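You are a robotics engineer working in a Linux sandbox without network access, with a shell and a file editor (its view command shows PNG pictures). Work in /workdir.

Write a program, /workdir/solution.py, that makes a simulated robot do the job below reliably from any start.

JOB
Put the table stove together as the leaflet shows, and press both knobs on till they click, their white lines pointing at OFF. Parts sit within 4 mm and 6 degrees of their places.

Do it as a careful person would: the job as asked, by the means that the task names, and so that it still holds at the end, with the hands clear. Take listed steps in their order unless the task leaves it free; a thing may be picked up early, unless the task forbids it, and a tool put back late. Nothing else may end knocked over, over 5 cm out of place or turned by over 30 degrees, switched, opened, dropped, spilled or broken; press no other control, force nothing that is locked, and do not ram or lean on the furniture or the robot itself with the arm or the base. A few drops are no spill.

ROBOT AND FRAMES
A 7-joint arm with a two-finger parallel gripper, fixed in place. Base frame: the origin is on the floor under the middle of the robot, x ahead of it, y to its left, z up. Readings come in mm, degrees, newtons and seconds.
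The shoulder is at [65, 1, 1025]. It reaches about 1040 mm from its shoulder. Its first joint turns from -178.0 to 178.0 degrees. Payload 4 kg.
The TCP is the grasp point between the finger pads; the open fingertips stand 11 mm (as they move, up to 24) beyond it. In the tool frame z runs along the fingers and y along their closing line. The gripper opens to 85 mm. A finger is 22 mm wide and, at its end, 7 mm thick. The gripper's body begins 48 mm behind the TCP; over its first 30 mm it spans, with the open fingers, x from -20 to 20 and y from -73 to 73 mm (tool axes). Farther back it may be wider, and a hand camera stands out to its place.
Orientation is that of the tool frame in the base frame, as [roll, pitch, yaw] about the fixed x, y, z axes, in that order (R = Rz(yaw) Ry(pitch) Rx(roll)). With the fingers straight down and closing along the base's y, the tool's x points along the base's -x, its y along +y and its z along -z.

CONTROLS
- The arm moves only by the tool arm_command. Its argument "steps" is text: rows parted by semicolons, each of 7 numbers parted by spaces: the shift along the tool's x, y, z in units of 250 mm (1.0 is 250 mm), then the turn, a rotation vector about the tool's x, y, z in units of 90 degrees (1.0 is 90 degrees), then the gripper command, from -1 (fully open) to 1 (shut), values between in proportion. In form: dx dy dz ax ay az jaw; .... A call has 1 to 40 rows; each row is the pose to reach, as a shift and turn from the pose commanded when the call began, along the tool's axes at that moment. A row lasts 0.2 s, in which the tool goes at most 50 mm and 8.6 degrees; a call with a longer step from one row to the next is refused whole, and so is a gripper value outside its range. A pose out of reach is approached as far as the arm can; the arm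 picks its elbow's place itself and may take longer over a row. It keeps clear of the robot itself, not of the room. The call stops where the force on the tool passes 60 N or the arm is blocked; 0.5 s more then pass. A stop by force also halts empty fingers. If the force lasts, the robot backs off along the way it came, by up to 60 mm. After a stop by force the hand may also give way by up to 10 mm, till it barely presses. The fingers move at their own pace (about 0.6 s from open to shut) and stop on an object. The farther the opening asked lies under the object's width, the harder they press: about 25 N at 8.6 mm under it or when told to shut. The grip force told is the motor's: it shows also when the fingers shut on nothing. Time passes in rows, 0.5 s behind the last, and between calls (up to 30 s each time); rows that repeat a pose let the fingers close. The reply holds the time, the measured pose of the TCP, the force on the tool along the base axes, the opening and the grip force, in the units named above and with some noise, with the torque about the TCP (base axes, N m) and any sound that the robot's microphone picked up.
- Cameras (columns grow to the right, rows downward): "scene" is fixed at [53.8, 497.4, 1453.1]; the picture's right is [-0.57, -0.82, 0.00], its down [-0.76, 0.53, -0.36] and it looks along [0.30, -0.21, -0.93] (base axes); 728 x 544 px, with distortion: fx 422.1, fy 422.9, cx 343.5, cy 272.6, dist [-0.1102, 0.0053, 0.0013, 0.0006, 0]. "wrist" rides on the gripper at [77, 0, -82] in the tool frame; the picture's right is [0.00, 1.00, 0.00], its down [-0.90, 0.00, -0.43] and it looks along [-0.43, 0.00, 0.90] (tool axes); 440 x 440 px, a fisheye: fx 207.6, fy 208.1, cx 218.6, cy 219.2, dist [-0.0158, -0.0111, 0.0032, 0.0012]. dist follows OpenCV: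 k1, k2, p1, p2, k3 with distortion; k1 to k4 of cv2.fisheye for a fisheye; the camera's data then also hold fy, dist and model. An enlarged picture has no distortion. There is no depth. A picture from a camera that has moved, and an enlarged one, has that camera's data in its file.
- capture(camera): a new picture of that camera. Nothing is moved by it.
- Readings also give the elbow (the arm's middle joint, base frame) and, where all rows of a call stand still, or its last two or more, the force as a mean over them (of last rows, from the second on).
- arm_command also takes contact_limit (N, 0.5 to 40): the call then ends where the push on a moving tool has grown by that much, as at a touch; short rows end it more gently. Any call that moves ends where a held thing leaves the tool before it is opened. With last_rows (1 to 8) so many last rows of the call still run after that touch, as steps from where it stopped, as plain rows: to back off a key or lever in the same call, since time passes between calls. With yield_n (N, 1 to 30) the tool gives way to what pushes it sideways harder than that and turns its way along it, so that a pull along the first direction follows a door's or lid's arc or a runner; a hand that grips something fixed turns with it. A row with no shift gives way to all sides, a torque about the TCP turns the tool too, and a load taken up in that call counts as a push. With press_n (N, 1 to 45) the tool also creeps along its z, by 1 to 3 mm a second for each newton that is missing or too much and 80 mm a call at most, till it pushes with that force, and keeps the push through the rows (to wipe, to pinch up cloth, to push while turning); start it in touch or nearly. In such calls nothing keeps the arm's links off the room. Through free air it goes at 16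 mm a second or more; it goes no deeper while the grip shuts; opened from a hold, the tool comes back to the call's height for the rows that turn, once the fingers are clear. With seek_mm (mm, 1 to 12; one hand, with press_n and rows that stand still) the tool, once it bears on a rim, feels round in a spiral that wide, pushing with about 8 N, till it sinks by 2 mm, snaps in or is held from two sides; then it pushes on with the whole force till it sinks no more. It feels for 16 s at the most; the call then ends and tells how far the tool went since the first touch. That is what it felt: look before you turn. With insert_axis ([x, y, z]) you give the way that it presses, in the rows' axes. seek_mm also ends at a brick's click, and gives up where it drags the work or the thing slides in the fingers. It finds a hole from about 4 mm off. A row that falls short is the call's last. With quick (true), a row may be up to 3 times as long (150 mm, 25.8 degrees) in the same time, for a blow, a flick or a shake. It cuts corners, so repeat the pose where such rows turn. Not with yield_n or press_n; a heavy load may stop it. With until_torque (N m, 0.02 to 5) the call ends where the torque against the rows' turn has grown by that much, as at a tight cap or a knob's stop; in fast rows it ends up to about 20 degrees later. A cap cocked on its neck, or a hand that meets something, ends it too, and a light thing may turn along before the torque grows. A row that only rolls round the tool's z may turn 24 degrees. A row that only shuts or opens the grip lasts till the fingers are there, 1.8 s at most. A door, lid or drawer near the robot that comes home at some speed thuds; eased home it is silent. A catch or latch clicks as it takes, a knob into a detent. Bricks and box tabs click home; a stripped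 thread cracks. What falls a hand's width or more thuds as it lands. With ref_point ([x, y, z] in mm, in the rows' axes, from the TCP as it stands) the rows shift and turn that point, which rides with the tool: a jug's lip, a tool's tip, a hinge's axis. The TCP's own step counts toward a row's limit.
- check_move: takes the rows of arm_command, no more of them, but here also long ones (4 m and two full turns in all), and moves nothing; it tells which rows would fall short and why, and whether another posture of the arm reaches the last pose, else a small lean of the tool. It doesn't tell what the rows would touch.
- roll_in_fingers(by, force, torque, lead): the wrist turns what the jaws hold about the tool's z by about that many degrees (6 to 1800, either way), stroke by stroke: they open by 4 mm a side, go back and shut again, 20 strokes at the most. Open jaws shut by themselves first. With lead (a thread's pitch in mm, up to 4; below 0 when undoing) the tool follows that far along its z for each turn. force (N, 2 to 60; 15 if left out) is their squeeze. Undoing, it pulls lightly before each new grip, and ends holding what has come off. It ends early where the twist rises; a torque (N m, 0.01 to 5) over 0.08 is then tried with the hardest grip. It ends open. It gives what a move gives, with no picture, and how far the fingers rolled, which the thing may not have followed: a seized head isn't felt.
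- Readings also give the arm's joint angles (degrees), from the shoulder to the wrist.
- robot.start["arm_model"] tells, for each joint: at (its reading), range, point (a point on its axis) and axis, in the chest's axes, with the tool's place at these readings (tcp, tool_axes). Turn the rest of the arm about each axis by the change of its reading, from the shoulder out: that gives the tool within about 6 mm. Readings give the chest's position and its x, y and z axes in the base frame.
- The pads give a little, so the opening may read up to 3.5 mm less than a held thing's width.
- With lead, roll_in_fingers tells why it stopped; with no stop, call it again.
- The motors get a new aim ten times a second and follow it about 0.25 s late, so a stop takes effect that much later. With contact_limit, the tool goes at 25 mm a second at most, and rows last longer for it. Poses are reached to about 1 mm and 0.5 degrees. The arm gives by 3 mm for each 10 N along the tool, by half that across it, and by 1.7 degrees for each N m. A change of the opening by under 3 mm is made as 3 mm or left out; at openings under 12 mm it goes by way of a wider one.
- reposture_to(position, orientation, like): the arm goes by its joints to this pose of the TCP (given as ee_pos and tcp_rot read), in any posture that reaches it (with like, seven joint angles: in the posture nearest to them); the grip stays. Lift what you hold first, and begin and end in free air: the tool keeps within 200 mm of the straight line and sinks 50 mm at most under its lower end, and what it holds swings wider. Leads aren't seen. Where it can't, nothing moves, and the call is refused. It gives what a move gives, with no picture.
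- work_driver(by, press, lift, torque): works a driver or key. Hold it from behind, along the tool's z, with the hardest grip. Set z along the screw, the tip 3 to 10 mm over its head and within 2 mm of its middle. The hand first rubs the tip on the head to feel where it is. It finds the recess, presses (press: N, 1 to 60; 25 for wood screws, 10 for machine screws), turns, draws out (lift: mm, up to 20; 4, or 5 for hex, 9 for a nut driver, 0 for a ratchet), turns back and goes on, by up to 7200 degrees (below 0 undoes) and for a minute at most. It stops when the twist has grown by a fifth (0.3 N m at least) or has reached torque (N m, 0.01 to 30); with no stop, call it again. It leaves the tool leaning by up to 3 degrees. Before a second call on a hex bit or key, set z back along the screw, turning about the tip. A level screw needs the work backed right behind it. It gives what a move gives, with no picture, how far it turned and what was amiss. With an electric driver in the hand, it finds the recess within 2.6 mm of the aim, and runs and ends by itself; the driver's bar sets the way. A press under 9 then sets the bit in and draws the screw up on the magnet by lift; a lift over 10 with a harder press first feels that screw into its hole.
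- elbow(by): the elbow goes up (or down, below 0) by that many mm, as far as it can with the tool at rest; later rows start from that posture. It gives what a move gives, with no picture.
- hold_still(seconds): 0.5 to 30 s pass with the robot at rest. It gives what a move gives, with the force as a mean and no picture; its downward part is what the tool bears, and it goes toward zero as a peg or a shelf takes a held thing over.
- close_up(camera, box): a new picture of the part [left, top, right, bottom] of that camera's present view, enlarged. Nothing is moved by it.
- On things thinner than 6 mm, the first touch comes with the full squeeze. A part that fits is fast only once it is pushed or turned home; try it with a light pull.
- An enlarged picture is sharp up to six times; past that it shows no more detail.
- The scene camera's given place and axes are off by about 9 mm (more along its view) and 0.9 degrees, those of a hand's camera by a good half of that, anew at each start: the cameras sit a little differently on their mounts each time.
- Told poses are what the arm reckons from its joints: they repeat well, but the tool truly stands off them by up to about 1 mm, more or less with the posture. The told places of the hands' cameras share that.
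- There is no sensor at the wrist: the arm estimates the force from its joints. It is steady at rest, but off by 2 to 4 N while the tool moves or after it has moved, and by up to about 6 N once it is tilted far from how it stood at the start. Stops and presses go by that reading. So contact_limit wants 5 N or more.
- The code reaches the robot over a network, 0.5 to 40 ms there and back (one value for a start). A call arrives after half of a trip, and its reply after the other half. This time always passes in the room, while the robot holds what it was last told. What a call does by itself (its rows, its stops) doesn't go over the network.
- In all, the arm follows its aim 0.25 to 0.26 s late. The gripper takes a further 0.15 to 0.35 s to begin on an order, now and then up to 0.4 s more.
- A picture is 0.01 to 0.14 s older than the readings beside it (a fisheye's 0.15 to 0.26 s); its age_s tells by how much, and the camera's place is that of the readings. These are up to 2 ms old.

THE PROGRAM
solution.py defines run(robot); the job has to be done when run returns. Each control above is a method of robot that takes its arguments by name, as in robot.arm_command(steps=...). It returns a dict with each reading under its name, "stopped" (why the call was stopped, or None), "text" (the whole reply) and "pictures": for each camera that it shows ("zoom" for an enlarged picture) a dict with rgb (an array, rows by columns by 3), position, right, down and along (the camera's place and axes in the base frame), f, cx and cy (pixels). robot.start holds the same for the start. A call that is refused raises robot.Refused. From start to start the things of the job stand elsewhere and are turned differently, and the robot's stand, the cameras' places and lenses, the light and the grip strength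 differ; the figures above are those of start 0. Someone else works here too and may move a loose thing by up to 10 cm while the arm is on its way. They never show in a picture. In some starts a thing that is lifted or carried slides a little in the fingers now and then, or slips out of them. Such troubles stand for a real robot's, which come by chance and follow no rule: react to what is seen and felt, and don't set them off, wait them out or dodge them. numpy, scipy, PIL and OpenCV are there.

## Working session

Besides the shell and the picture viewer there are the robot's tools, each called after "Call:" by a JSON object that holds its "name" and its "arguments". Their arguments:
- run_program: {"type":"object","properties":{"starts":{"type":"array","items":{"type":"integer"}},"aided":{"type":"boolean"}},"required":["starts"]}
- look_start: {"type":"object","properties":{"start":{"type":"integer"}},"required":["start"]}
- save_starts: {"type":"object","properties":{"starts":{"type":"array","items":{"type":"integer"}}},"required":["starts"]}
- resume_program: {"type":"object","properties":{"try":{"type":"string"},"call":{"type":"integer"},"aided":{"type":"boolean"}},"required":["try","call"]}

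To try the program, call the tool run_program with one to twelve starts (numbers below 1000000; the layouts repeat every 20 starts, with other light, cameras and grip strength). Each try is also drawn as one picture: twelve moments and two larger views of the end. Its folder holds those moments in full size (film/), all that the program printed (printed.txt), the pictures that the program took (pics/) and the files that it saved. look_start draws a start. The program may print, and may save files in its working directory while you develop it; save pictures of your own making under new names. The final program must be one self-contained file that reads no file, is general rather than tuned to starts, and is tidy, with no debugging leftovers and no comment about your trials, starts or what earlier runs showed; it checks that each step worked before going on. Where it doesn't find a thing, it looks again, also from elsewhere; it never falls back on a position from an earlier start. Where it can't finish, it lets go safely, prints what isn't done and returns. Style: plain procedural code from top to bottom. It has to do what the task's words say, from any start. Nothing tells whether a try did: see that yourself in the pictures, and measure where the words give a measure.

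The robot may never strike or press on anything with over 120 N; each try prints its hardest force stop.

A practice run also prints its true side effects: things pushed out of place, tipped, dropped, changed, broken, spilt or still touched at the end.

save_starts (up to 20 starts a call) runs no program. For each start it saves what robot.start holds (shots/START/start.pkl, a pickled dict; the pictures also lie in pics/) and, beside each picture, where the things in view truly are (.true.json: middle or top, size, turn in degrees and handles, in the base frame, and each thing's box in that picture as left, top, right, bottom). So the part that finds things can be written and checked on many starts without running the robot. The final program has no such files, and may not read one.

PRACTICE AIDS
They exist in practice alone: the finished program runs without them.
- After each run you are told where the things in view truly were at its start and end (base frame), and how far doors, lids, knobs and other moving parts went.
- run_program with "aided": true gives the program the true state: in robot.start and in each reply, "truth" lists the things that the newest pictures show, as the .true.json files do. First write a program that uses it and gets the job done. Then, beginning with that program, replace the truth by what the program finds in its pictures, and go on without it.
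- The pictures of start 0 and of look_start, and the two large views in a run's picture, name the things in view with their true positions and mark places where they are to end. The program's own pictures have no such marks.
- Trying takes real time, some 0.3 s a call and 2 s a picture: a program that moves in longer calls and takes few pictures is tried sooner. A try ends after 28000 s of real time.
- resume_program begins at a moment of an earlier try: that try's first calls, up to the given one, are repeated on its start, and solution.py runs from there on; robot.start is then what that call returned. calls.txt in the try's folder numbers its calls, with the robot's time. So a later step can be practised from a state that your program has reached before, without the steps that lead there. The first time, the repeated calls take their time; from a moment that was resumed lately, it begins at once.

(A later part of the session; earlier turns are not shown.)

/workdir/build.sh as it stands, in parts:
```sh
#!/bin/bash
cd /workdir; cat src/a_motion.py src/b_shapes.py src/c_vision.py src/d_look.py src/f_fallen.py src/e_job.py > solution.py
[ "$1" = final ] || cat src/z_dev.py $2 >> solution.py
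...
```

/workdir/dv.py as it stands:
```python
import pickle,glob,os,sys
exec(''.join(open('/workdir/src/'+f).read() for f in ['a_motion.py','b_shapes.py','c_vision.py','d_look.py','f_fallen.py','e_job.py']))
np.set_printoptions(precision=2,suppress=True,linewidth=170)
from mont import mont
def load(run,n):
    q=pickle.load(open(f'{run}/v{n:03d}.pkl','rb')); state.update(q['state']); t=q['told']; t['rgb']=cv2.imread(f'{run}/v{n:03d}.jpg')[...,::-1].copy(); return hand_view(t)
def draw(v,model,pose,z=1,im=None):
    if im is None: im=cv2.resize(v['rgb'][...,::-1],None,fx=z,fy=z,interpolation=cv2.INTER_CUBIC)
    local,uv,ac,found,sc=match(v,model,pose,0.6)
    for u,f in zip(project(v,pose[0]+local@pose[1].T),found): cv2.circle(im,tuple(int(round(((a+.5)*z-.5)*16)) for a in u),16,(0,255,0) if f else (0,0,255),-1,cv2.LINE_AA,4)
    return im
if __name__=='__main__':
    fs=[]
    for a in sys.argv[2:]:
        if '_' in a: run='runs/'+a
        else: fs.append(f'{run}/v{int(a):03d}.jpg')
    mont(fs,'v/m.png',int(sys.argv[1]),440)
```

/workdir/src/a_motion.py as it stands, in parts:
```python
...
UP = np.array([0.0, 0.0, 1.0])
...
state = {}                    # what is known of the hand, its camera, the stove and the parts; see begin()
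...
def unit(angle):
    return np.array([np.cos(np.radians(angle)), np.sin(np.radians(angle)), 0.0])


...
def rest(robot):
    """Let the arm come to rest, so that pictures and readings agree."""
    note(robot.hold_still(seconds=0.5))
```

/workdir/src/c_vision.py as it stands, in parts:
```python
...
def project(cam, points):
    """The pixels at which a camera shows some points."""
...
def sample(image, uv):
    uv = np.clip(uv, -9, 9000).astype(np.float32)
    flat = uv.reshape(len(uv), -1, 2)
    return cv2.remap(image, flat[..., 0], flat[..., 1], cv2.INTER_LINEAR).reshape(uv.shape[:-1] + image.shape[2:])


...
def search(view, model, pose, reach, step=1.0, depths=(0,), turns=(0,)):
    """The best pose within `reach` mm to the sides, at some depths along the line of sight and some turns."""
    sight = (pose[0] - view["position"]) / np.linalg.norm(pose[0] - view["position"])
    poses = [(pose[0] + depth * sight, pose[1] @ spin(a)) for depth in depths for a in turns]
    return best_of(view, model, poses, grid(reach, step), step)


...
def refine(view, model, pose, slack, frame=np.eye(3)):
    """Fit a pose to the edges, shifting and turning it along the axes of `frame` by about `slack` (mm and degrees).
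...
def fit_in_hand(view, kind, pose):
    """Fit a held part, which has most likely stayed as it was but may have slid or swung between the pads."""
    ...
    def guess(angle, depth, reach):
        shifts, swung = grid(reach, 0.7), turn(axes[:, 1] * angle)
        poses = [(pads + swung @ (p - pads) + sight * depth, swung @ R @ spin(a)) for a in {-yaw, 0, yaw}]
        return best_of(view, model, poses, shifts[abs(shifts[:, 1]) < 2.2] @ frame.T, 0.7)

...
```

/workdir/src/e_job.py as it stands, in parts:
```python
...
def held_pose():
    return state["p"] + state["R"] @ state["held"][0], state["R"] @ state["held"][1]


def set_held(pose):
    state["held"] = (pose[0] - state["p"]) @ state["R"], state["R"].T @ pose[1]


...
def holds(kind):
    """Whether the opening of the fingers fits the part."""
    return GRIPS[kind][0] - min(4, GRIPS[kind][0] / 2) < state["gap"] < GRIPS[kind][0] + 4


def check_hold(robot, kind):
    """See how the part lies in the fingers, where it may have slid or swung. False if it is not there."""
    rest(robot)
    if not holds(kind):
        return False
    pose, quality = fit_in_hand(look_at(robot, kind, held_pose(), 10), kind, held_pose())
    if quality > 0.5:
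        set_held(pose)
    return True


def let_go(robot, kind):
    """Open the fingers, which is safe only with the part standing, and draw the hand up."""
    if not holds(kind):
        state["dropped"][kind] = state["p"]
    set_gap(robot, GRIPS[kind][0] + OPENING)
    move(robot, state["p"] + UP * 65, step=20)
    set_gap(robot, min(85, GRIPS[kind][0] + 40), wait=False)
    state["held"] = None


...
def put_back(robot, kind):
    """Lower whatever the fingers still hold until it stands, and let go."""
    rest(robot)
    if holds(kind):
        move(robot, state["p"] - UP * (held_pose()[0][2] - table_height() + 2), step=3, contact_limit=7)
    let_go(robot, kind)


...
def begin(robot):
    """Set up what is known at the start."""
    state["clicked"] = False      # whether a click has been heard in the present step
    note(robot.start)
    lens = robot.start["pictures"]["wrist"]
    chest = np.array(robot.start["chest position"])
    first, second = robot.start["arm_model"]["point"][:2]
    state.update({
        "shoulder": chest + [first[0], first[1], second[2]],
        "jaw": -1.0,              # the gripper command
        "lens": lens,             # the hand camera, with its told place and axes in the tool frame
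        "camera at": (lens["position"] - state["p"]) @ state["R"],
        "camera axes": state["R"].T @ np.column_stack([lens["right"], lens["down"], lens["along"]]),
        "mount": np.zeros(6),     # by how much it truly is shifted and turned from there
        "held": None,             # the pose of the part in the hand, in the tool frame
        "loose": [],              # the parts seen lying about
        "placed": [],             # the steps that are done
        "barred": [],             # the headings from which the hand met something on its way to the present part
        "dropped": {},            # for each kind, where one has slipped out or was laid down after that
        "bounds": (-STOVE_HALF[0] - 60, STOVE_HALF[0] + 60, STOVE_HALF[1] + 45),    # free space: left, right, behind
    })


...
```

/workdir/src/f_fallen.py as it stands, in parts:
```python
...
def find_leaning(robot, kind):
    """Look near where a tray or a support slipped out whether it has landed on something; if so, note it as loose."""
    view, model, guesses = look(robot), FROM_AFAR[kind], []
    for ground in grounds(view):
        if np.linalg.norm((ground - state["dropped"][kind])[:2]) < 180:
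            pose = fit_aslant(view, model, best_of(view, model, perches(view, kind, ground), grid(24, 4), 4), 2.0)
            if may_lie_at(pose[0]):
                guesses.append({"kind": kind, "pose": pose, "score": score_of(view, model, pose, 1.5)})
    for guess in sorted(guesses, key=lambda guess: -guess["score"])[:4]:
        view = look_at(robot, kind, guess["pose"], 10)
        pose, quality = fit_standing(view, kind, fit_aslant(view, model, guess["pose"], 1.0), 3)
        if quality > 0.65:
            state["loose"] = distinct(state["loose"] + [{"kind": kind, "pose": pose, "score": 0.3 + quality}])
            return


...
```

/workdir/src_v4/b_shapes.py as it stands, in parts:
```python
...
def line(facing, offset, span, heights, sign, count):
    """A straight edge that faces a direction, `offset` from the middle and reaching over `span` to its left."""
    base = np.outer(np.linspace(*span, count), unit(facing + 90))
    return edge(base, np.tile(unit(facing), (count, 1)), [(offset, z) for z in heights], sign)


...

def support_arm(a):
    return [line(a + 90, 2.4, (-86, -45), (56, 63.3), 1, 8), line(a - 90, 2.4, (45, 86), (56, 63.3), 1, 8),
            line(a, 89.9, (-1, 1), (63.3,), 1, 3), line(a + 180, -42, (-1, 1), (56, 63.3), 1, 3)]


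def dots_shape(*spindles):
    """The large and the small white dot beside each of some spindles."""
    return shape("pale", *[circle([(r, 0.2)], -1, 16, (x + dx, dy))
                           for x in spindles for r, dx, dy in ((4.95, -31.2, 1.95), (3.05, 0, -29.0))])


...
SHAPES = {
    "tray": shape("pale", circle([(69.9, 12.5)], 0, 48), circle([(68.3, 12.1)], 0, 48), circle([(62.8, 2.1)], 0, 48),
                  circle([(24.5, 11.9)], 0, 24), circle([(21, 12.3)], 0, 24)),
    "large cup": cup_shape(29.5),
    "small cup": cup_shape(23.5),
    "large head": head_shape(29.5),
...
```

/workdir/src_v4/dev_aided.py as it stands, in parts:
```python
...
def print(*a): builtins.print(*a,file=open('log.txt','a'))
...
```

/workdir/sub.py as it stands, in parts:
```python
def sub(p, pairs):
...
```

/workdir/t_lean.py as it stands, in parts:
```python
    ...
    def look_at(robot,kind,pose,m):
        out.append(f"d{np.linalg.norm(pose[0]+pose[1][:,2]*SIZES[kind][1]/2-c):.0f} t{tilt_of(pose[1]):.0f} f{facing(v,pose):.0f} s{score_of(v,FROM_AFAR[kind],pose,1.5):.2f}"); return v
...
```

```bash
cd /workdir && python3 - <<'E'
from sub import sub
sub('src/b_shapes.py',[(('def support_arm','def dots_shape'),'''def support_arm(a):
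    heights = (50.5, 63.3)
    return [line(a + 90, 2.3, (-86, -45), heights, 1, 8), line(a - 90, 2.3, (45, 86), heights, 1, 8),
            line(a, 89.9, (-1, 1), heights[1:], 1, 3), line(a + 180, -42.3, (-1, 1), heights, 1, 3)]


''')])
sub('src/f_fallen.py',[('key=lambda guess: -guess["score"])[:4]:','key=lambda guess: -guess["score"])[:6]:'),('if quality > 0.65:','if quality > 0.62:')])
sub('src/e_job.py',[(('def check_hold','def let_go'),'''def check_hold(robot, kind):
    """See how the part lies in the fingers, where it may have slid or swung. False if it has gone or slid far."""
    rest(robot)
    if not holds(kind):
        return False
    pose, quality = fit_in_hand(look_at(robot, kind, held_pose(), 10), kind, held_pose())
    if quality > 0.5:
        set_held(pose)
    return quality > 0.5


'''),
('''        return True
    put_back(robot, kind)
    return False
''','''        return True
    if holds(kind):
        state["barred"].append(heading)
    put_back(robot, kind)
    return False
'''),
('# the headings from which the hand met something on its way to the present part','# the headings from which taking the present part has gone wrong'),
])
E
./build.sh dev v/lean.py; awk 'length>120' src/[a-f]_*.py
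```

```text
1557 solution.py
```

Call:
{"name": "run_program", "arguments": {"starts": [0,2,4,5,7,11,14,17], "aided": true}}

```text
start 0: the program ran to its end; ended at 498 s after 423 calls; force stops 0; side effects: none; picture: runs/030_start0/film.png
truly, at the start (base frame, mm): table stove middle [508.0, 479.0, 782.0], turned -46.0 degrees; drip tray middle [117.0, 695.0, 746.0], turned -61.0 degrees; large burner cup middle [173.0, 529.0, 756.0], turned 41.0 degrees; large burner head middle [257.0, 424.0, 749.0], turned -8.0 degrees; pan support middle [256.0, 853.0, 772.0], turned 63.0 degrees; drip tray middle [677.0, 94.0, 746.0], turned 42.0 degrees; small burner cup middle [504.0, 183.0, 756.0], turned 35.0 degrees; small burner head middle [433.0, 224.0, 749.0], turned -37.0 degrees; pan support middle [908.0, 300.0, 772.0], turned 52.0 degrees; simmer cap middle [286.0, 691.0, 749.0], turned -103.0 degrees; stove knob middle [328.0, 349.0, 753.0], turned 32.0 degrees; stove knob middle [393.0, 293.0, 753.0], turned 82.0 degrees
truly, at the end (base frame, mm): table stove middle [508.0, 479.0, 782.0], turned -46.0 degrees; drip tray middle [428.0, 604.0, 816.0], turned -123.0 degrees; large burner cup middle [428.0, 604.0, 828.0], turned 25.0 degrees; large burner head middle [428.0, 604.0, 847.0], turned -9.0 degrees; pan support middle [256.0, 853.0, 772.0], turned 63.0 degrees; drip tray middle [616.0, 411.0, 816.0], turned 120.0 degrees; small burner cup middle [616.0, 412.0, 828.0], turned 43.0 degrees; small burner head middle [617.0, 412.0, 847.0], turned -29.0 degrees; pan support middle [908.0, 300.0, 772.0], turned 52.0 degrees; simmer cap middle [275.0, 663.0, 749.0], turned -103.0 degrees; stove knob middle [328.0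, 349.0, 753.0], turned 32.0 degrees; stove knob middle [393.0, 293.0, 753.0], turned 82.0 degrees; stove leaflet middle [765.0, 670.0, 873.0], turned -48.0 degrees
Not done: cap, support, support, knob, knob

start 2: the program ran to its end; ended at 728 s after 602 calls; force stops 0; side effects: none; picture: runs/030_start2/film.png
truly, at the start (base frame, mm): table stove middle [455.0, 521.0, 782.0], turned -52.0 degrees; drip tray middle [-27.0, 720.0, 746.0], turned -144.0 degrees; large burner cup middle [82.0, 563.0, 756.0], turned -86.0 degrees; large burner head middle [164.0, 476.0, 749.0], turned -63.0 degrees; pan support middle [214.0, 857.0, 772.0], turned -27.0 degrees; drip tray middle [631.0, 18.0, 746.0], turned -9.0 degrees; small burner cup middle [540.0, 133.0, 756.0], turned 158.0 degrees; small burner head middle [407.0, 263.0, 749.0], turned -45.0 degrees; pan support middle [828.0, 237.0, 772.0], turned 154.0 degrees; simmer cap middle [205.0, 413.0, 749.0], turned -61.0 degrees; stove knob middle [259.0, 345.0, 753.0], turned -153.0 degrees; stove knob middle [329.0, 309.0, 753.0], turned -75.0 degrees
truly, at the end (base frame, mm): table stove middle [455.0, 521.0, 782.0], turned -52.0 degrees; drip tray middle [391.0, 655.0, 816.0], turned -172.0 degrees; large burner cup middle [390.0, 655.0, 828.0], turned -105.0 degrees; large burner head middle [391.0, 655.0, 847.0], turned -82.0 degrees; pan support middle [390.0, 655.0, 842.0], turned -52.0 degrees; drip tray middle [555.0, 440.0, 816.0], turned 17.0 degrees; small burner cup middle [555.0, 440.0, 828.0], turned 177.0 degrees; small burner head middle [554.0, 439.0, 847.0], turned -41.0 degrees; pan support middle [555.0, 439.0, 842.0], turned -143.0 degrees; simmer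 cap middle [391.0, 655.0, 858.0], turned -64.0 degrees; stove knob middle [345.0, 507.0, 824.0], turned -53.0 degrees; stove knob middle [400.0, 436.0, 824.0], turned -52.0 degrees; stove leaflet middle [674.0, 720.0, 873.0], turned -47.0 degrees
The stove is put together, with both knobs at OFF.

start 4: the program ran to its end; ended at 827 s after 681 calls; force stops 0; side effects: none; picture: runs/030_start4/film.png
truly, at the start (base frame, mm): table stove middle [444.0, 446.0, 782.0], turned -46.0 degrees; drip tray middle [51.0, 601.0, 746.0], turned 122.0 degrees; large burner cup middle [153.0, 458.0, 756.0], turned 62.0 degrees; large burner head middle [243.0, 357.0, 749.0], turned -69.0 degrees; pan support middle [304.0, 848.0, 772.0], turned -39.0 degrees; drip tray middle [635.0, -26.0, 746.0], turned -27.0 degrees; small burner cup middle [440.0, 99.0, 756.0], turned 87.0 degrees; small burner head middle [368.0, 157.0, 749.0], turned -31.0 degrees; pan support middle [755.0, 168.0, 772.0], turned -30.0 degrees; simmer cap middle [189.0, 306.0, 749.0], turned -48.0 degrees; stove knob middle [236.0, 243.0, 753.0], turned 110.0 degrees; stove knob middle [320.0, 219.0, 753.0], turned -50.0 degrees
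truly, at the end (base frame, mm): table stove middle [444.0, 446.0, 782.0], turned -46.0 degrees; drip tray middle [365.0, 572.0, 816.0], turned 35.0 degrees; large burner cup middle [365.0, 572.0, 828.0], turned 51.0 degrees; large burner head middle [364.0, 572.0, 847.0], turned -66.0 degrees; pan support middle [402.0, 739.0, 809.0], turned -36.0 degrees; drip tray middle [552.0, 377.0, 816.0], turned 78.0 degrees; small burner cup middle [552.0, 377.0, 828.0], turned 111.0 degrees; small burner head middle [552.0, 377.0, 847.0], turned -22.0 degrees; pan support middle [365.0, 572.0, 842.0], turned 44.0 degrees; simmer cap middle [364.0, 572.0, 858.0], turned -61.0 degrees; stove knob middle [236.0, 243.0, 753.0], turned 110.0 degrees; stove knob middle [320.0, 219.0, 753.0], turned -50.0 degrees
Not done: support, knob, knob

start 5: the program ran to its end; ended at 908 s after 728 calls; force stops 0; side effects: none; picture: runs/030_start5/film.png
truly, at the start (base frame, mm): table stove middle [592.0, 456.0, 782.0], turned 137.0 degrees; drip tray middle [121.0, 649.0, 746.0], turned -33.0 degrees; large burner cup middle [240.0, 503.0, 756.0], turned 66.0 degrees; large burner head middle [290.0, 417.0, 749.0], turned -65.0 degrees; pan support middle [375.0, 810.0, 772.0], turned 64.0 degrees; drip tray middle [767.0, 69.0, 746.0], turned -108.0 degrees; small burner cup middle [374.0, 279.0, 756.0], turned 137.0 degrees; small burner head middle [475.0, 197.0, 749.0], turned -91.0 degrees; pan support middle [927.0, 211.0, 772.0], turned 61.0 degrees; simmer cap middle [432.0, 308.0, 749.0], turned -138.0 degrees; stove knob middle [392.0, 378.0, 753.0], turned 130.0 degrees; stove knob middle [532.0, 246.0, 753.0], turned -60.0 degrees
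truly, at the end (base frame, mm): table stove middle [592.0, 456.0, 782.0], turned 137.0 degrees; drip tray middle [480.0, 518.0, 816.0], turned -55.0 degrees; large burner cup middle [679.0, 335.0, 828.0], turned 18.0 degrees; large burner head middle [679.0, 335.0, 847.0], turned -100.0 degrees; pan support middle [294.0, 783.0, 772.0], turned 32.0 degrees; drip tray middle [678.0, 335.0, 816.0], turned -56.0 degrees; small burner cup middle [480.0, 519.0, 828.0], turned 134.0 degrees; small burner head middle [481.0, 520.0, 847.0], turned -72.0 degrees; pan support middle [678.0, 336.0, 842.0], turned 47.0 degrees; simmer cap middle [679.0, 336.0, 858.0], turned -112.0 degrees; stove knob middle [392.0, 378.0, 753.0], turned 130.0 degrees; stove knob middle [532.0, 246.0, 753.0], turned -60.0 degrees; stove leaflet middle [791.0, 670.0, 873.0], turned -53.0 degrees
Not done: support, knob, knob

start 7: the program ran to its end; ended at 842 s after 682 calls; force stops 0; side effects: none; picture: runs/030_start7/film.png
truly, at the start (base frame, mm): table stove middle [476.0, 511.0, 782.0], turned -49.0 degrees; drip tray middle [34.0, 665.0, 746.0], turned -136.0 degrees; large burner cup middle [118.0, 529.0, 756.0], turned -45.0 degrees; large burner head middle [233.0, 445.0, 749.0], turned -16.0 degrees; pan support middle [189.0, 805.0, 772.0], turned -20.0 degrees; drip tray middle [678.0, 97.0, 746.0], turned -150.0 degrees; small burner cup middle [520.0, 181.0, 756.0], turned 2.0 degrees; small burner head middle [419.0, 206.0, 749.0], turned -45.0 degrees; pan support middle [874.0, 261.0, 772.0], turned 102.0 degrees; simmer cap middle [282.0, 392.0, 749.0], turned 91.0 degrees; stove knob middle [337.0, 338.0, 753.0], turned -39.0 degrees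; stove knob middle [360.0, 268.0, 753.0], turned 69.0 degrees
truly, at the end (base frame, mm): table stove middle [476.0, 511.0, 782.0], turned -49.0 degrees; drip tray middle [402.0, 641.0, 816.0], turned -179.0 degrees; large burner cup middle [402.0, 640.0, 828.0], turned -69.0 degrees; large burner head middle [403.0, 640.0, 847.0], turned -25.0 degrees; pan support middle [403.0, 641.0, 842.0], turned -48.0 degrees; drip tray middle [582.0, 438.0, 816.0], turned -126.0 degrees; small burner cup middle [581.0, 438.0, 828.0], turned 15.0 degrees; small burner head middle [580.0, 437.0, 847.0], turned -32.0 degrees; pan support middle [582.0, 438.0, 842.0], turned 41.0 degrees; simmer cap middle [402.0, 640.0, 858.0], turned 96.0 degrees; stove knob middle [368.0, 490.0, 824.0], turned -49.0 degrees; stove knob middle [427.0, 423.0, 824.0], turned -48.0 degrees; stove leaflet middle [651.0, 756.0, 873.0], turned -51.0 degrees
The stove is put together, with both knobs at OFF.

start 11: the program ran to its end; ended at 718 s after 600 calls; force stops 0; side effects: none; picture: runs/030_start11/film.png
truly, at the start (base frame, mm): table stove middle [545.0, 402.0, 782.0], turned -45.0 degrees; drip tray middle [46.0, 647.0, 746.0], turned -136.0 degrees; large burner cup middle [126.0, 536.0, 756.0], turned 49.0 degrees; large burner head middle [246.0, 417.0, 749.0], turned -141.0 degrees; pan support middle [311.0, 841.0, 772.0], turned -67.0 degrees; drip tray middle [694.0, -64.0, 746.0], turned 73.0 degrees; small burner cup middle [629.0, 66.0, 756.0], turned 141.0 degrees; small burner head middle [553.0, 130.0, 749.0], turned 99.0 degrees; pan support middle [880.0, 159.0, 772.0], turned -82.0 degrees; simmer cap middle [225.0, 324.0, 749.0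], turned 34.0 degrees; stove knob middle [316.0, 370.0, 753.0], turned -51.0 degrees; stove knob middle [401.0, 243.0, 753.0], turned -113.0 degrees
truly, at the end (base frame, mm): table stove middle [545.0, 402.0, 782.0], turned -45.0 degrees; drip tray middle [462.0, 526.0, 816.0], turned -151.0 degrees; large burner cup middle [462.0, 526.0, 828.0], turned 11.0 degrees; large burner head middle [462.0, 527.0, 847.0], turned -148.0 degrees; pan support middle [462.0, 527.0, 842.0], turned -45.0 degrees; drip tray middle [654.0, 337.0, 816.0], turned 120.0 degrees; small burner cup middle [653.0, 336.0, 828.0], turned 139.0 degrees; small burner head middle [653.0, 337.0, 847.0], turned 97.0 degrees; pan support middle [653.0, 336.0, 842.0], turned -135.0 degrees; simmer cap middle [462.0, 527.0, 858.0], turned 26.0 degrees; stove knob middle [438.0, 374.0, 824.0], turned -44.0 degrees; stove knob middle [502.0, 311.0, 824.0], turned -45.0 degrees; stove leaflet middle [743.0, 598.0, 873.0], turned -41.0 degrees
The stove is put together, with both knobs at OFF.

start 14: the program ran to its end; ended at 891 s after 696 calls; force stops 0; side effects: none; picture: runs/030_start14/film.png
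truly, at the start (base frame, mm): table stove middle [449.0, 584.0, 782.0], turned -44.0 degrees; drip tray middle [-20.0, 711.0, 746.0], turned -119.0 degrees; large burner cup middle [124.0, 550.0, 756.0], turned -142.0 degrees; large burner head middle [245.0, 485.0, 749.0], turned -50.0 degrees; pan support middle [165.0, 872.0, 772.0], turned -115.0 degrees; drip tray middle [710.0, 114.0, 746.0], turned -149.0 degrees; small burner cup middle [498.0, 228.0, 756.0], turned -157.0 degrees; small burner head middle [602.0, 250.0, 749.0], turned -14.0 degrees; pan support middle [886.0, 324.0, 772.0], turned 96.0 degrees; simmer cap middle [93.0, 612.0, 749.0], turned 56.0 degrees; stove knob middle [377.0, 403.0, 753.0], turned 127.0 degrees; stove knob middle [396.0, 287.0, 753.0], turned 155.0 degrees
truly, at the end (base frame, mm): table stove middle [449.0, 584.0, 782.0], turned -44.0 degrees; drip tray middle [365.0, 707.0, 816.0], turned -140.0 degrees; large burner cup middle [365.0, 707.0, 828.0], turned -152.0 degrees; large burner head middle [365.0, 707.0, 847.0], turned -59.0 degrees; pan support middle [365.0, 706.0, 842.0], turned -134.0 degrees; drip tray middle [560.0, 519.0, 816.0], turned -59.0 degrees; small burner cup middle [560.0, 520.0, 828.0], turned -142.0 degrees; small burner head middle [560.0, 520.0, 847.0], turned 1.0 degrees; pan support middle [560.0, 519.0, 842.0], turned 46.0 degrees; simmer cap middle [365.0, 706.0, 858.0], turned 32.0 degrees; stove knob middle [343.0, 553.0, 824.0], turned -43.0 degrees; stove knob middle [408.0, 491.0, 824.0], turned -43.0 degrees
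The stove is put together, with both knobs at OFF.

start 17: the program ran to its end; ended at 696 s after 582 calls; force stops 0; side effects: none; picture: runs/030_start17/film.png
truly, at the start (base frame, mm): table stove middle [484.0, 368.0, 782.0], turned -44.0 degrees; drip tray middle [94.0, 546.0, 746.0], turned 48.0 degrees; large burner cup middle [140.0, 394.0, 756.0], turned -56.0 degrees; large burner head middle [220.0, 307.0, 749.0], turned -146.0 degrees; pan support middle [265.0, 695.0, 772.0], turned 130.0 degrees; drip tray middle [670.0, 23.0, 746.0], turned 59.0 degrees; small burner cup middle [498.0, 68.0, 756.0], turned -62.0 degrees; small burner head middle [452.0, 130.0, 749.0], turned 149.0 degrees; pan support middle [881.0, 173.0, 772.0], turned -159.0 degrees; simmer cap middle [349.0, 230.0, 749.0], turned -130.0 degrees; stove knob middle [282.0, 253.0, 753.0], turned -127.0 degrees; stove knob middle [357.0, 136.0, 753.0], turned 9.0 degrees
truly, at the end (base frame, mm): table stove middle [484.0, 368.0, 782.0], turned -44.0 degrees; drip tray middle [401.0, 490.0, 816.0], turned -18.0 degrees; large burner cup middle [400.0, 490.0, 828.0], turned -77.0 degrees; large burner head middle [400.0, 491.0, 847.0], turned -151.0 degrees; pan support middle [400.0, 491.0, 842.0], turned 136.0 degrees; drip tray middle [595.0, 304.0, 816.0], turned 87.0 degrees; small burner cup middle [594.0, 303.0, 828.0], turned -49.0 degrees; small burner head middle [595.0, 303.0, 847.0], turned 148.0 degrees; pan support middle [595.0, 304.0, 842.0], turned -134.0 degrees; simmer cap middle [400.0, 491.0, 858.0], turned -106.0 degrees; stove knob middle [378.0, 338.0, 824.0], turned -44.0 degrees; stove knob middle [443.0, 276.0, 824.0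], turned -44.0 degrees
The stove is put together, with both knobs at OFF.
```

```bash
cd /workdir && sed -n '/> fit_part (cap/,$p' runs/030_start0/log.txt | cut -c1-170 | head -70
```

```text
[336 p85] > fit_part (cap (-135.00 29.70) 1)
 [336 p85] plan_grip  -> (134.24 6 58.58) 
 [340 p86] look_around  -> None support[907, 299]0.68 support[257, 853]0.66 knob[327, 350]0.73 knob[395, 293]0.72 cap[276, 662]0.73
 [341 p87] measure (cap [276.7 661.5 739.7]y0.0t0.0 12) -> ([275.6 662.  739. ]y-0.0t0.8 0.00) 
  [346 p89] measure (cap [276.8 662.5 739.7]y0.0t0.0 3) -> ([275.6 661.8 739.7]y0.0t0.0 0.00) 
  [347 p90] measure (cap [405.3 606.  809.7]y0.0t0.0 3) -> ([405.1 606.2 809.7]y0.0t0.0 0.00) 
  [348 p91] measure (cap [452.8 600.5 809.7]y0.0t0.0 3) -> ([451.8 599.4 809.7]y0.0t0.0 0.00) 
 [348 p91] look_around  -> None support[907, 299]0.68 support[257, 853]0.65 knob[327, 350]0.73 knob[395, 293]0.72
  [352 p93] measure (cap [276.7 662.4 739.7]y0.0t0.0 3) -> ([275.5 662.2 739.7]y0.0t0.0 0.00) 
  [353 p94] measure (cap [452.7 586.4 809.7]y0.0t0.0 3) -> ([452.9 586.2 809.7]y0.0t0.0 0.00) 
  [354 p95] measure (cap [412.2 609.4 809.7]y0.0t0.0 3) -> ([411.1 610.8 809.7]y0.0t0.0 0.31) 
 [354 p95] look_around  -> None support[257, 853]0.69 support[907, 299]0.68 knob[327, 350]0.73 knob[395, 293]0.72
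  [358 p97] measure (cap [276.  660.9 739.7]y0.0t0.0 3) -> ([276.2 661.6 739.6]y0.0t0.0 0.00) 
  [359 p98] measure (cap [238.5 631.9 809.7]y0.0t0.0 3) -> ([238.1 632.8 809.7]y0.0t0.0 0.00) 
 [359 p98] look_around  -> None support[257, 853]0.69 support[907, 299]0.68 knob[327, 350]0.73 knob[395, 293]0.72
  [363 p100] measure (cap [331.4 344.  739.7]y0.0t0.0 3) -> ([332.  343.5 739.7]y0.0t0.0 0.39) 
  [364 p101] measure (cap [385.9 294.  739.7]y0.0t0.0 3) -> ([386.8 294.1 739.7]y0.0t0.0 0.00) 
  [365 p102] measure (cap [577.4 387.5 809.7]y0.0t0.0 3) -> ([578.8 384.4 809.7]y0.0t0.0 0.00) 
 [365 p102] look_around  -> None support[257, 853]0.69 support[907, 299]0.68 knob[394, 293]0.77 knob[328, 350]0.73
  [369 p104] measure (cap [401.6 287.6 739.7]y0.0t0.0 3) -> ([403.7 288.2 739.7]y0.0t0.0 0.50) 
 [369 p104] look_around  -> None support[257, 853]0.69 support[907, 299]0.68 knob[394, 293]0.77 knob[328, 350]0.73
  [373 p106] measure (cap [949.  254.5 739.7]y0.0t0.0 3) -> ([951.9 255.4 739.7]y0.0t0.0 0.00) 
  [374 p107] measure (cap [940.5 221.  739.7]y0.0t0.0 3) -> ([937.2 222.3 739.7]y0.0t0.0 0.27) 
  [375 p108] measure (cap [633.5 386.5 809.7]y0.0t0.0 3) -> ([637.7 383.8 809.7]y0.0t0.0 0.12) 
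 [375 p108] look_around  -> None support[257, 853]0.69 support[907, 299]0.69 knob[394, 293]0.77 knob[328, 350]0.73
  [379 p110] measure (cap [336.9 358.2 739.7]y0.0t0.0 3) -> ([334.6 356.  739.7]y0.0t0.0 0.00) 
  [380 p111] measure (cap [597.4 417.7 809.7]y0.0t0.0 3) -> ([601.1 416.2 809.7]y0.0t0.0 0.19) 
  [381 p112] measure (cap [422.4 624.2 809.7]y0.0t0.0 3) -> ([421.6 622.4 809.7]y0.0t0.0 0.00) 
 [381 p112] look_around  -> None support[257, 853]0.69 support[907, 299]0.69 knob[394, 293]0.77 knob[326, 349]0.64
  [385 p114] measure (cap [385.7 297.5 739.7]y0.0t0.0 3) -> ([386.8 298.5 739.7]y0.0t0.0 0.53) 
  [386 p115] measure (cap [323.7 355.  739.7]y0.0t0.0 3) -> ([323.8 353.7 739.7]y0.0t0.0 0.00) 
  [387 p116] measure (cap [ 81.2 490.  739.7]y0.0t0.0 3) -> ([ 80.8 488.4 739.7]y0.0t0.0 0.00) 
 [387 p116] look_around  -> None support[257, 853]0.69 support[907, 299]0.69 knob[394, 293]0.77 knob[328, 349]0.70
  [391 p118] measure (cap [332.6 342.2 739.7]y0.0t0.0 3) -> ([336.2 343.2 739.7]y0.0t0.0 0.00) 
  [392 p119] measure (cap [396.1 284.7 739.7]y0.0t0.0 3) -> ([395.7 282.9 739.7]y0.0t0.0 0.31) 
  [393 p120] measure (cap [259.6 315.7 739.7]y0.0t0.0 3) -> ([257.7 312.1 739.7]y0.0t0.0 0.00) 
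 [393 p120] look_around  -> None support[257, 853]0.69 support[907, 299]0.69 knob[329, 349]0.78 knob[395, 293]0.68
 [393 p120] > regain_posture 
  [395 p120] move_by_joints ([ 415.1  401.1 1016.3]) -> None [60.7, 25.7, 18.7, 80.5, -8.7, 65.3, 2.7]
 [395 p120] regain_posture  -> None 
  [399 p122] measure (cap [330.4 345.1 739.7]y0.0t0.0 3) -> ([333.1 345.  739.7]y0.0t0.0 0.45) 
  [400 p123] measure (cap [386.4 294.6 739.7]y0.0t0.0 3) -> ([389.2 298.  739.7]y0.0t0.0 0.00) 
  [401 p124] measure (cap [248.9 243.6 739.7]y0.0t0.0 3) -> ([250.5 243.3 739.7]y0.0t0.0 0.00) 
 [401 p124] look_around  -> None support[257, 853]0.69 support[907, 299]0.69 knob[392, 292]0.80 knob[326, 350]0.78
  [406 p126] measure (cap [277.1 660.4 739.7]y0.0t0.0 3) -> ([276.2 661.7 739.7]y0.0t0.0 0.00) 
  [407 p127] measure (cap [322.1 355.4 739.7]y0.0t0.0 3) -> ([324.8 357.9 739.7]y0.0t0.0 0.00) 
  [408 p128] measure (cap [-27.9 418.9 739.7]y0.0t0.0 3) -> ([-31.3 420.8 739.7]y0.0t0.0 0.00) 
 [408 p128] look_around  -> None support[257, 853]0.69 support[907, 299]0.69 knob[392, 292]0.80 knob[326, 350]0.78
  [412 p130] measure (cap [400.7 287.4 739.7]y0.0t0.0 3) -> ([403.4 290.1 739.7]y0.0t0.0 0.45) 
  [413 p131] measure (cap [610.7 365.9 809.7]y0.0t0.0 3) -> ([615.1 362.5 809.7]y0.0t0.0 0.00) 
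 [413 p131] look_around  -> None support[257, 853]0.69 support[907, 299]0.69 knob[326, 350]0.78 knob[394, 293]0.74
 [414 p131] SHORT [332.3 792.6 938.2] [334.6 781.2 938.5] [85.7, 78.2, 43.7, 2.3, -2.0, 82.2, -67.4] ut of reach, approached as far as the arm can: row 19 (row 19: joint 
  [417 p133] measure (cap [410.5 617.4 809.7]y0.0t0.0 3) -> ([409.7 616.6 809.7]y0.0t0.0 0.36) 
  [418 p134] measure (cap [448.5 570.9 809.7]y0.0t0.0 3) -> ([447.5 568.9 809.7]y0.0t0.0 0.00) 
 [418 p134] look_around  -> None support[257, 853]0.69 support[907, 299]0.69 knob[326, 350]0.78 knob[394, 293]0.74
 [421 p135] look_around  -> None support[257, 853]0.69 support[907, 299]0.69 knob[326, 350]0.78 knob[394, 293]0.74
[421 p135] fit_part  -> False 
[423 p135] END 497.8 cpu 69
```

```bash
cd /workdir && sed -n '/> fit_part (support/,$p' runs/030_start4/log.txt | cut -c1-150 | grep -v look_around | head -75; echo =========; sed -n '/> fit_part (support (135/,$p' runs/030_start5/log.txt | cut -c1-170 | grep -v look_around| head -70
```

```text
[370 p93] > fit_part (support (-135.00 29.70) 2)
 [370 p93] plan_grip  -> (96.00 27 88.94) 
 [375 p95] measure (support [302.2 847.6 739.4]y6.0t0.0 12) -> ([302.7 848.  738.7]y5.4t0.3 0.85) 
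 [375 p95] plan_grip  -> (95.40 27 88.94) 
  [379 p96] measure (support [302.7 848.  738.7]y5.4t0.3 4) -> ([302.  846.5 735.7]y3.4t0.3 0.00) 
 [380 p96] take  -> False 
  [385 p98] measure (support [395.2 833.1 739.4]y0.0t0.0 3) -> ([395.3 832.5 738.6]y8.4t0.0 0.85) 
 [385 p98] plan_grip  -> (98.45 36 88.94) 
 [390 p100] measure (support [395.3 832.5 738.6]y8.4t0.0 12) -> ([394.  832.9 738.3]y8.5t0.3 0.83) 
 [390 p100] plan_grip  -> (98.51 36 88.94) 
  [394 p101] measure (support [394.  832.9 738.3]y8.5t0.3 4) -> ([394.4 832.8 739. ]y8.5t0.5 0.83) 
  [402 p102] check_hold  -> True [ 8.8 -0.8 92.6] tilt [0.3 0.5 0.2] q 0.82 gap 4.8
 [402 p102] take  -> True 
 [409 p102] DROP support stove from [-197.  105.   82.] to (array([-221.,  160.,    4.]), [397.0, 723.0, 813.0], 'tilt', 35)
 [421 p110] find_leaning (support) -> None <support [753.9 167.  739.4]y15.0t0.0 s0.71>
 [431 p118] find_leaning (support) -> None <support [753.9 167.  739.4]y15.0t0.0 s0.71>
 [441 p126] find_leaning (support) -> None <support [753.9 167.  739.4]y15.0t0.0 s0.71>
 [451 p134] find_leaning (support) -> None <support [753.9 167.  739.4]y15.0t0.0 s0.71>
 [461 p142] find_leaning (support) -> None <support [753.9 167.  739.4]y15.0t0.0 s0.71>
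 [465 p144] find_leaning (support) -> None <support [753.9 167.  739.4]y15.0t0.0 s0.71>
  [469 p146] measure (support [753.8 168.2 739.4]y0.0t0.0 3) -> ([754.2 167.5 738.6]y14.6t0.0 0.82) 
 [470 p147] find_leaning (support) -> None <support [754.2 167.5 738.6]y14.6t0.0 s1.12>
 [480 p155] find_leaning (support) -> None <support [754.2 167.5 738.6]y14.6t0.0 s1.12>
 [488 p161] find_leaning (support) -> None <support [754.2 167.5 738.6]y14.6t0.0 s1.12>
 [492 p163] find_leaning (support) -> None <support [754.2 167.5 738.6]y14.6t0.0 s1.12>
 [502 p171] find_leaning (support) -> None <support [754.2 167.5 738.6]y14.6t0.0 s1.12>
 [502 p171] > regain_posture 
  [504 p171] move_by_joints ([ 347.8  367.1 1015.8]) -> None [39.2, 17.6, -18.2, 93.2, 8.5, 60.5, -15.5]
 [504 p171] regain_posture  -> None 
 [514 p179] find_leaning (support) -> None <support [754.2 167.5 738.6]y14.6t0.0 s1.12>
  [518 p181] measure (support [753.2 168.1 739.4]y0.0t0.0 3) -> ([754.8 167.7 737.7]y14.6t0.0 0.85) 
 [519 p182] find_leaning (support) -> None <support [754.8 167.7 737.7]y14.6t0.0 s1.15>
 [519 p182] > regain_posture 
  [521 p182] move_by_joints ([ 347.8  367.1 1015.8]) -> None [37.1, 17.8, -21.2, 93.2, 10.0, 60.8, -16.8]
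 [521 p182] regain_posture  -> None 
 [531 p190] find_leaning (support) -> None <support [754.8 167.7 737.7]y14.6t0.0 s1.15>
  [535 p192] measure (support [753.8 167.2 739.4]y0.0t0.0 3) -> ([753.6 167.5 738.9]y14.7t0.0 0.83) 
 [536 p193] find_leaning (support) -> None <support [753.6 167.5 738.9]y14.7t0.0 s1.13>
 [536 p193] plan_grip  -> (14.74 0 88.94) 
 [541 p195] measure (support [753.6 167.5 738.9]y14.7t0.0 12) -> ([753.8 167.6 739.1]y14.6t0.1 0.88) 
 [541 p195] plan_grip  -> (14.58 0 88.94) 
  [545 p196] measure (support [753.8 167.6 739.1]y14.6t0.1 4) -> ([754.  167.4 739.2]y14.6t0.1 0.86) 
  [551 p197] check_hold  -> True [53.8  0.3 71.6] tilt [ 0.2 -0.1 -0. ] q 0.82 gap 4.8
 [551 p197] take  -> True 
  [555 p198] check_hold  -> True [54.5 -1.2 71.5] tilt [-0.3  0.1  0. ] q 0.71 gap 4.8
  [556 p199] measure (tray [363.3 570.5 809.4]y-46.1t0.0 6) -> ([363.7 570.1 809.3]y-46.1t0.0 0.82) 
  [562 p199] lower  -> 0.26 [363.8 570.6 809.6] F[ 0.3  0.6 -1.1]
 [562 p199] set_in_place  -> True 
  [567 p200] measure (support [363.3 570.5 809.4]y-1.1t0.0 8) -> ([364.4 570.8 809.1]y-1.4t0.6 0.71) 
 [567 p200] inspect  -> (True <support [364.4 570.8 809.1]y-1.4t0.6 s0.71>) 
[567 p200] fit_part  -> True 
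[567 p200] > fit_part (support (135.00 29.70) 1)
 [577 p208] find_leaning (support) -> None 
 [587 p216] find_leaning (support) -> None 
 [597 p224] find_leaning (support) -> None 
 [607 p232] find_leaning (support) -> None 
 [611 p234] find_leaning (support) -> None 
 [615 p236] find_leaning (support) -> None 
 [625 p244] find_leaning (support) -> None 
 [633 p250] find_leaning (support) -> None 
 [637 p252] find_leaning (support) -> None 
 [647 p260] find_leaning (support) -> None 
 [647 p260] > regain_posture 
  [649 p260] move_by_joints ([ 347.8  367.1 1015.8]) -> None [38.7, 17.4, -18.5, 93.3, 8.6, 60.4, -15.4]
 [649 p260] regain_posture  -> None 
 [659 p268] find_leaning (support) -> None 
 [663 p270] find_leaning (support) -> None 
 [663 p270] > regain_posture 
  [665 p270] move_by_joints ([ 347.8  367.1 1015.8]) -> None [38.0, 17.7, -19.7, 93.2, 9.1, 60.7, -16.2]
 [665 p270] regain_posture  -> None 
 [675 p278] find_leaning (support) -> None 
 [679 p280] find_leaning (support) -> None 
[679 p280] fit_part  -> False 
[681 p280] END 827.4 cpu 197
=========
[576 p155] > fit_part (support (135.00 29.70) 1)
 [576 p155] plan_grip  -> (108.00 36 92.39) 
 [581 p157] measure (support [375.6 811.3 741.6]y18.0t0.0 12) -> ([375.7 809.9 741.2]y19.0t0.3 0.81) 
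 [581 p157] plan_grip  -> (109.01 36 92.39) 
  [585 p158] measure (support [375.7 809.9 741.2]y19.0t0.3 4) -> ([375.4 809.4 741.4]y19.0t0.3 0.83) 
  [594 p159] check_hold  -> True [ 8.8 -0.1 92.9] tilt [-0.2  0.  -0.1] q 0.81 gap 4.9
 [594 p159] take  -> True 
 [601 p159] DROP support edge from [259. -35.  73.] to (array([451., -40., -40.]), [294.0, 783.0, 772.0], 'tilt', 180)
 [603 p159] > regain_posture 
  [605 p159] move_by_joints ([ 517.3  358.  1017.9]) -> None [36.8, 31.5, -0.2, 69.5, -1.8, 69.3, 10.8]
 [605 p159] regain_posture  -> None 
 [615 p167] find_leaning (support) -> None 
 [625 p175] find_leaning (support) -> None 
 [635 p183] find_leaning (support) -> None 
 [645 p191] find_leaning (support) -> None 
 [655 p199] find_leaning (support) -> None 
 [659 p201] find_leaning (support) -> None 
 [663 p203] find_leaning (support) -> None 
 [673 p211] find_leaning (support) -> None 
 [683 p219] find_leaning (support) -> None 
 [687 p221] find_leaning (support) -> None 
 [697 p229] find_leaning (support) -> None 
 [708 p237] find_leaning (support) -> None 
 [712 p239] find_leaning (support) -> None 
 [722 p247] find_leaning (support) -> None 
 [723 p247] SHORT [911.9 287.1 939.3] [844.7 342.7 938. ] [9.9, 78.8, -43.6, 4.6, 5.4, 73.3, 59.2] ut of reach, approached as far as the arm can: row 16 (row 16: joint 4 
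 [726 p249] find_leaning (support) -> None 
[726 p249] fit_part  -> False 
[728 p249] END 908.5 cpu 192
```

```bash
cd /workdir && cat > t2.py <<'E'
exec(open("dv.py").read().split("if __name__")[0])
ims=[]
run='runs/030_start0'
for n in (86,87,89,93,97,126):
    v=load(run,n); pose=(np.array([275.6,662,739.7]),np.eye(3))
    pose,q=refine(v,SHAPES['cap'],search(v,SHAPES['cap'],pose,3,0.7),(4,4,0.1,0,0,0))
    ring = np.array([unit(a) for a in range(0, 360, 20)])
    top, around = (sample(v["rgb"], project(v, pose[0] + points @ pose[1].T))[:, 0] for points in (np.vstack([ring * r + UP * 18 for r in (3, 7, 11)]), ring * 19 + UP * 12))
    print(n,q,np.percentile(top,(10,50,90)),np.sort(around),(pose[0]-state['stove'][0])@state['stove'][1])
    ims.append(cv2.resize(draw(v,SHAPES['cap'],pose) if n!=86 else v['rgb'][...,::-1],(440,440)))
cv2.imwrite('v/m.png',np.vstack([np.hstack(ims[:3]),np.hstack(ims[3:])]))
E
python3 t2.py
```

```text
86 1.0 [15.3 30.5 43.7] [ 50  53  54  54  56  61  65  72  72  72  72  86  88 100 102 103 104 106] [-284.13  -38.95  -70.02]
87 0.90625 [11.  27.  42.7] [53 56 58 59 60 60 61 63 63 64 68 70 81 84 94 94 94 98] [-283.83  -38.68  -69.99]
89 0.671875 [12. 28. 41.] [ 52  54  58  61  61  63  64  65  67  71  83  85 104 108 110 111 120 121] [-283.36  -38.97  -69.99]
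93 0.921875 [14. 33. 49.] [ 59  64  66  68  71  71  72  72  73  75  80  88  92 108 111 115 116 121] [-283.72  -38.81  -69.99]
97 0.90625 [13.6 37.5 50. ] [ 36  39  40  52  58  60  63  66  67  71  81  89  99 104 119 123 123 133] [-282.81  -38.7   -70.01]
126 0.875 [12.  32.5 53. ] [ 37  37  45  59  64  65  69  70  72  72  89  96  97 113 119 121 124 128] [-282.87  -38.66  -69.99]
```

View /workdir/v/m.png

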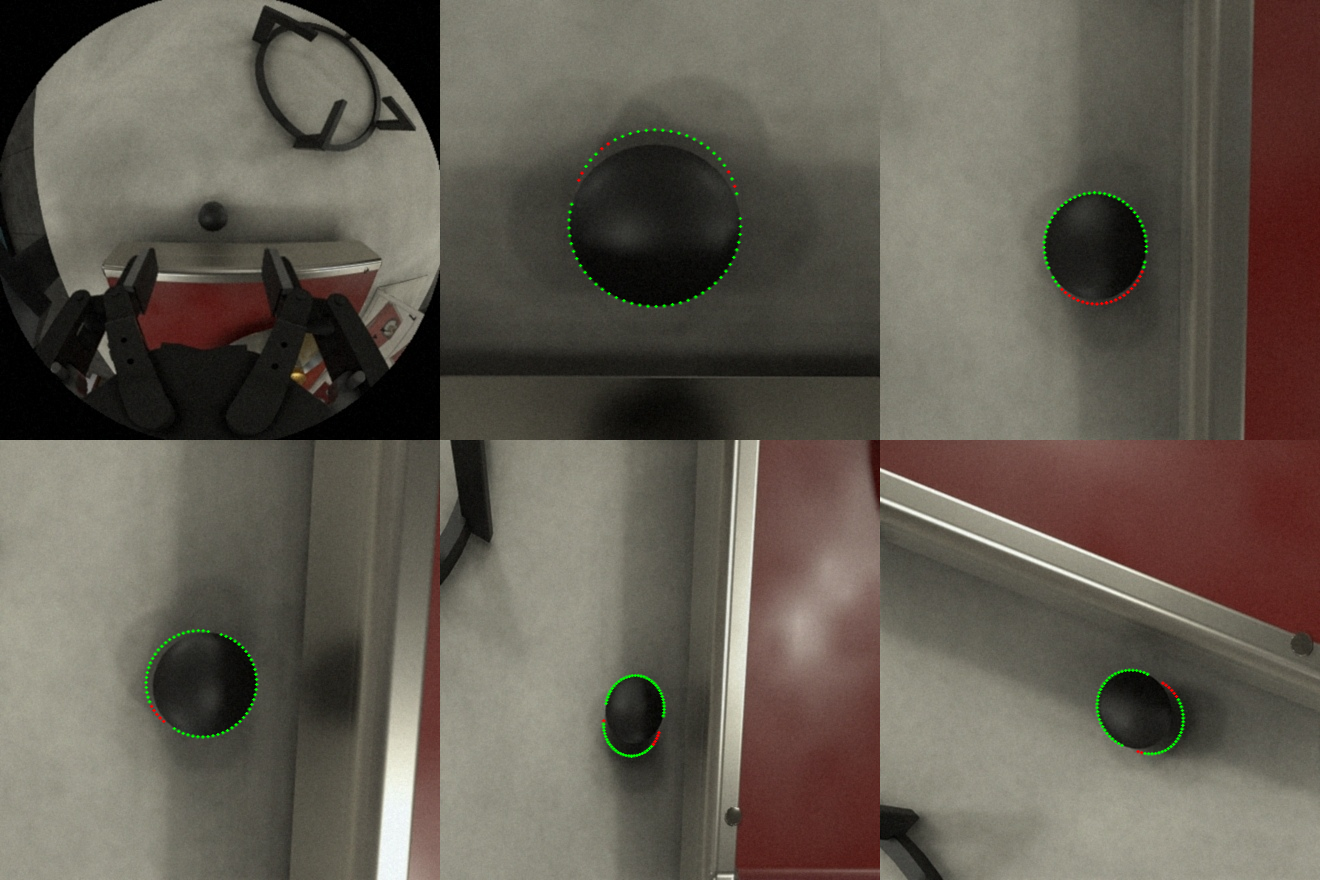

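```bash
cd /workdir && cat > t2.py <<'E'
exec(open("dv.py").read().split("if __name__")[0])
import re
rows=[]
for f in sorted(glob.glob('runs/01[79]_start*/log.txt')+glob.glob('runs/0[23]?_start*/log.txt')):
    for l in open(f):
        m=re.search(r' p(\d+)\] measure \(cap .* (\d+)\) -> \(\[(.*?)\]y([-\d.]+)t([\d.]+) ([\d.]+)\)',l)
        if not m: continue
        run=os.path.dirname(f); n=int(m.group(1))
        if not os.path.exists(f'{run}/v{n:03d}.jpg'): continue
        try: v=load(run,n)
        except Exception as e: continue
        pose=(np.array(m.group(3).split(),float),np.eye(3))
        pose,q=refine(v,SHAPES['cap'],pose,(1,1,0.1,1,1,0))
        if q<0.55: continue
        ring = np.array([unit(a) for a in range(0, 360, 20)])
        top, around = (sample(v["rgb"], project(v, pose[0] + points @ pose[1].T))[:, 0] for points in (np.vstack([ring * r + UP * 18 for r in (3, 7, 11)]), ring * 19 + UP * 12))
        rows.append((run,n,int(m.group(2)),q,float(m.group(6)),*np.percentile(top,(10,50,90)),np.median(around),*pose[0]))
pickle.dump(rows,open('v/caps.pkl','wb'))
ok=[r for r in rows if r[4]>0.55]; A=np.array([r[5:9] for r in ok])
print(len(rows),len(ok),'high/low',np.percentile(A[:,2]/A[:,0],(50,90,99,100)),'mid/around',np.percentile(A[:,1]/A[:,3],(50,90,99,100)),'high/around',np.percentile(A[:,2]/A[:,3],(50,90,99,100)))
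for r in rows:
    if r[4]<=0.55: print(r[0][5:],r[1],r[2],np.array(r[3:]).round(2))
E
timeout 570 python3 t2.py
```

```text
313 267 high/low [1.83 2.27 2.66 2.93] mid/around [0.35 0.55 0.6  0.62] high/around [0.51 0.81 0.85 0.9 ]
017_start110 87 3 [  0.83   0.    31.    83.5  101.1  122.   211.24 419.15 740.3 ]
017_start110 94 3 [  0.77   0.    29.3   80.    89.8  110.   207.98 421.14 740.3 ]
017_start110 97 3 [  0.84   0.    22.    82.    89.   107.   210.86 419.4  740.29]
017_start110 106 3 [  0.84   0.    27.2   70.   108.   101.   206.64 418.61 740.29]
017_start110 110 3 [  0.56   0.31  13.3   19.    28.8   88.   198.16 328.6  740.3 ]
017_start110 116 12 [  0.87   0.    42.8  152.5  162.7  121.5  211.26 419.33 736.4 ]
017_start110 118 3 [  0.75   0.    32.    89.    97.5  116.5  210.84 418.95 740.29]
017_start110 125 3 [  0.7    0.    31.9   80.    86.    98.5  206.9  421.63 740.3 ]
017_start110 127 3 [  0.83   0.    26.    88.    93.7  113.   210.97 419.37 740.29]
017_start110 138 3 [  0.89   0.    30.3   74.5  110.7  108.   206.81 418.47 740.28]
017_start110 146 3 [  0.81   0.    21.6   80.    86.4   95.5  211.72 419.17 740.29]
017_start110 150 3 [  0.86   0.    33.9   91.    96.7  108.5  208.05 420.98 740.28]
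019_start110 2 3 [  0.84   0.    27.6   77.    95.5  115.   211.   419.44 740.29]
024_start0 151 3 [  0.83   0.    28.3   91.    94.7   77.   480.84 465.96 809.48]
024_start0 162 3 [  0.83   0.    28.6   88.    93.    75.   481.22 464.94 809.49]
024_start17 252 3 [  0.73   0.    39.   119.5  122.    96.5  486.13 383.33 809.99]
024_start17 263 3 [  0.64   0.    39.3  124.   127.   147.5  347.56 227.56 739.99]
024_start17 274 3 [  0.62   0.    47.   139.   142.   168.   347.65 227.59 739.99]
024_start5 154 3 [  0.67   0.    33.3   99.   101.    84.   544.54 388.85 811.6 ]
024_start5 165 3 [  0.61   0.    35.   108.   111.   137.5  433.1  307.65 741.59]
024_start5 176 3 [  0.69   0.    34.   102.   106.   131.   431.36 306.41 741.6 ]
024_start5 187 3 [  0.81   0.    17.    37.5   95.7  134.   538.68 288.32 811.59]
024_start5 200 3 [  0.81   0.    15.    35.5   87.7  129.   541.11 291.08 811.59]
024_start5 229 3 [  0.61   0.    25.3   35.    79.3   70.   598.69 444.44 811.49]
024_start5 240 3 [  0.81   0.    14.    35.5   86.7  126.   541.38 290.4  811.59]
024_start8 176 3 [  0.64   0.    36.   110.5  112.7   88.5  469.11 424.93 809.49]
024_start8 187 3 [  0.64   0.    34.   108.   112.   138.   303.07 307.65 739.49]
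024_start8 198 3 [  0.61   0.    33.6  108.5  112.7  140.   303.39 307.62 739.49]
025_start122 74 3 [  0.94   0.    27.3  103.   105.   119.5  135.89 558.61 740.07]
025_start122 99 3 [  0.62   0.44  30.    46.5   63.7   79.   445.51 529.3  810.1 ]
026_start5 166 3 [  0.78   0.    30.3   90.5   95.   125.5  365.71 315.7  741.39]
026_start5 266 3 [  0.77   0.    21.6   40.5  148.   121.5  557.42 287.7  811.39]
026_start5 280 3 [  0.75   0.    23.    42.5  147.8  131.   557.15 287.75 811.39]
026_start5 295 3 [  0.59   0.    23.    43.    78.7  140.   558.34 286.68 811.4 ]
026_start5 311 3 [  0.58   0.    19.    35.5   65.7  121.   558.14 286.98 811.4 ]
026_start5 325 3 [  0.73   0.    25.    44.5  151.4  134.   557.41 287.92 811.39]
030_start0 87 12 [  0.91   0.    10.3   27.    42.    63.5  275.7  662.14 739.  ]
030_start0 89 3 [  0.66   0.    11.3   28.    41.    69.   275.65 661.77 739.69]
030_start0 93 3 [  0.92   0.    15.    32.5   49.    74.   275.5  662.12 739.69]
030_start0 97 3 [  0.91   0.    14.3   37.5   50.    67.5  276.06 661.59 739.58]
030_start0 114 3 [  0.59   0.53  19.    29.5   56.7   93.5  386.96 298.44 739.71]
030_start0 126 3 [  0.88   0.    12.    33.    53.    72.   276.2  661.61 739.69]
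030_start5 89 3 [  0.81   0.    26.3   86.5   89.7  115.   383.25 341.37 741.49]
030_start5 101 3 [  0.81   0.    17.    37.5   96.   135.5  538.73 288.5  811.59]
030_start5 102 3 [  0.56   0.    35.3   46.   115.8   87.   587.92 434.56 811.59]
030_start5 113 3 [  0.81   0.    18.    39.5   98.7  142.5  540.87 290.83 811.59]
```

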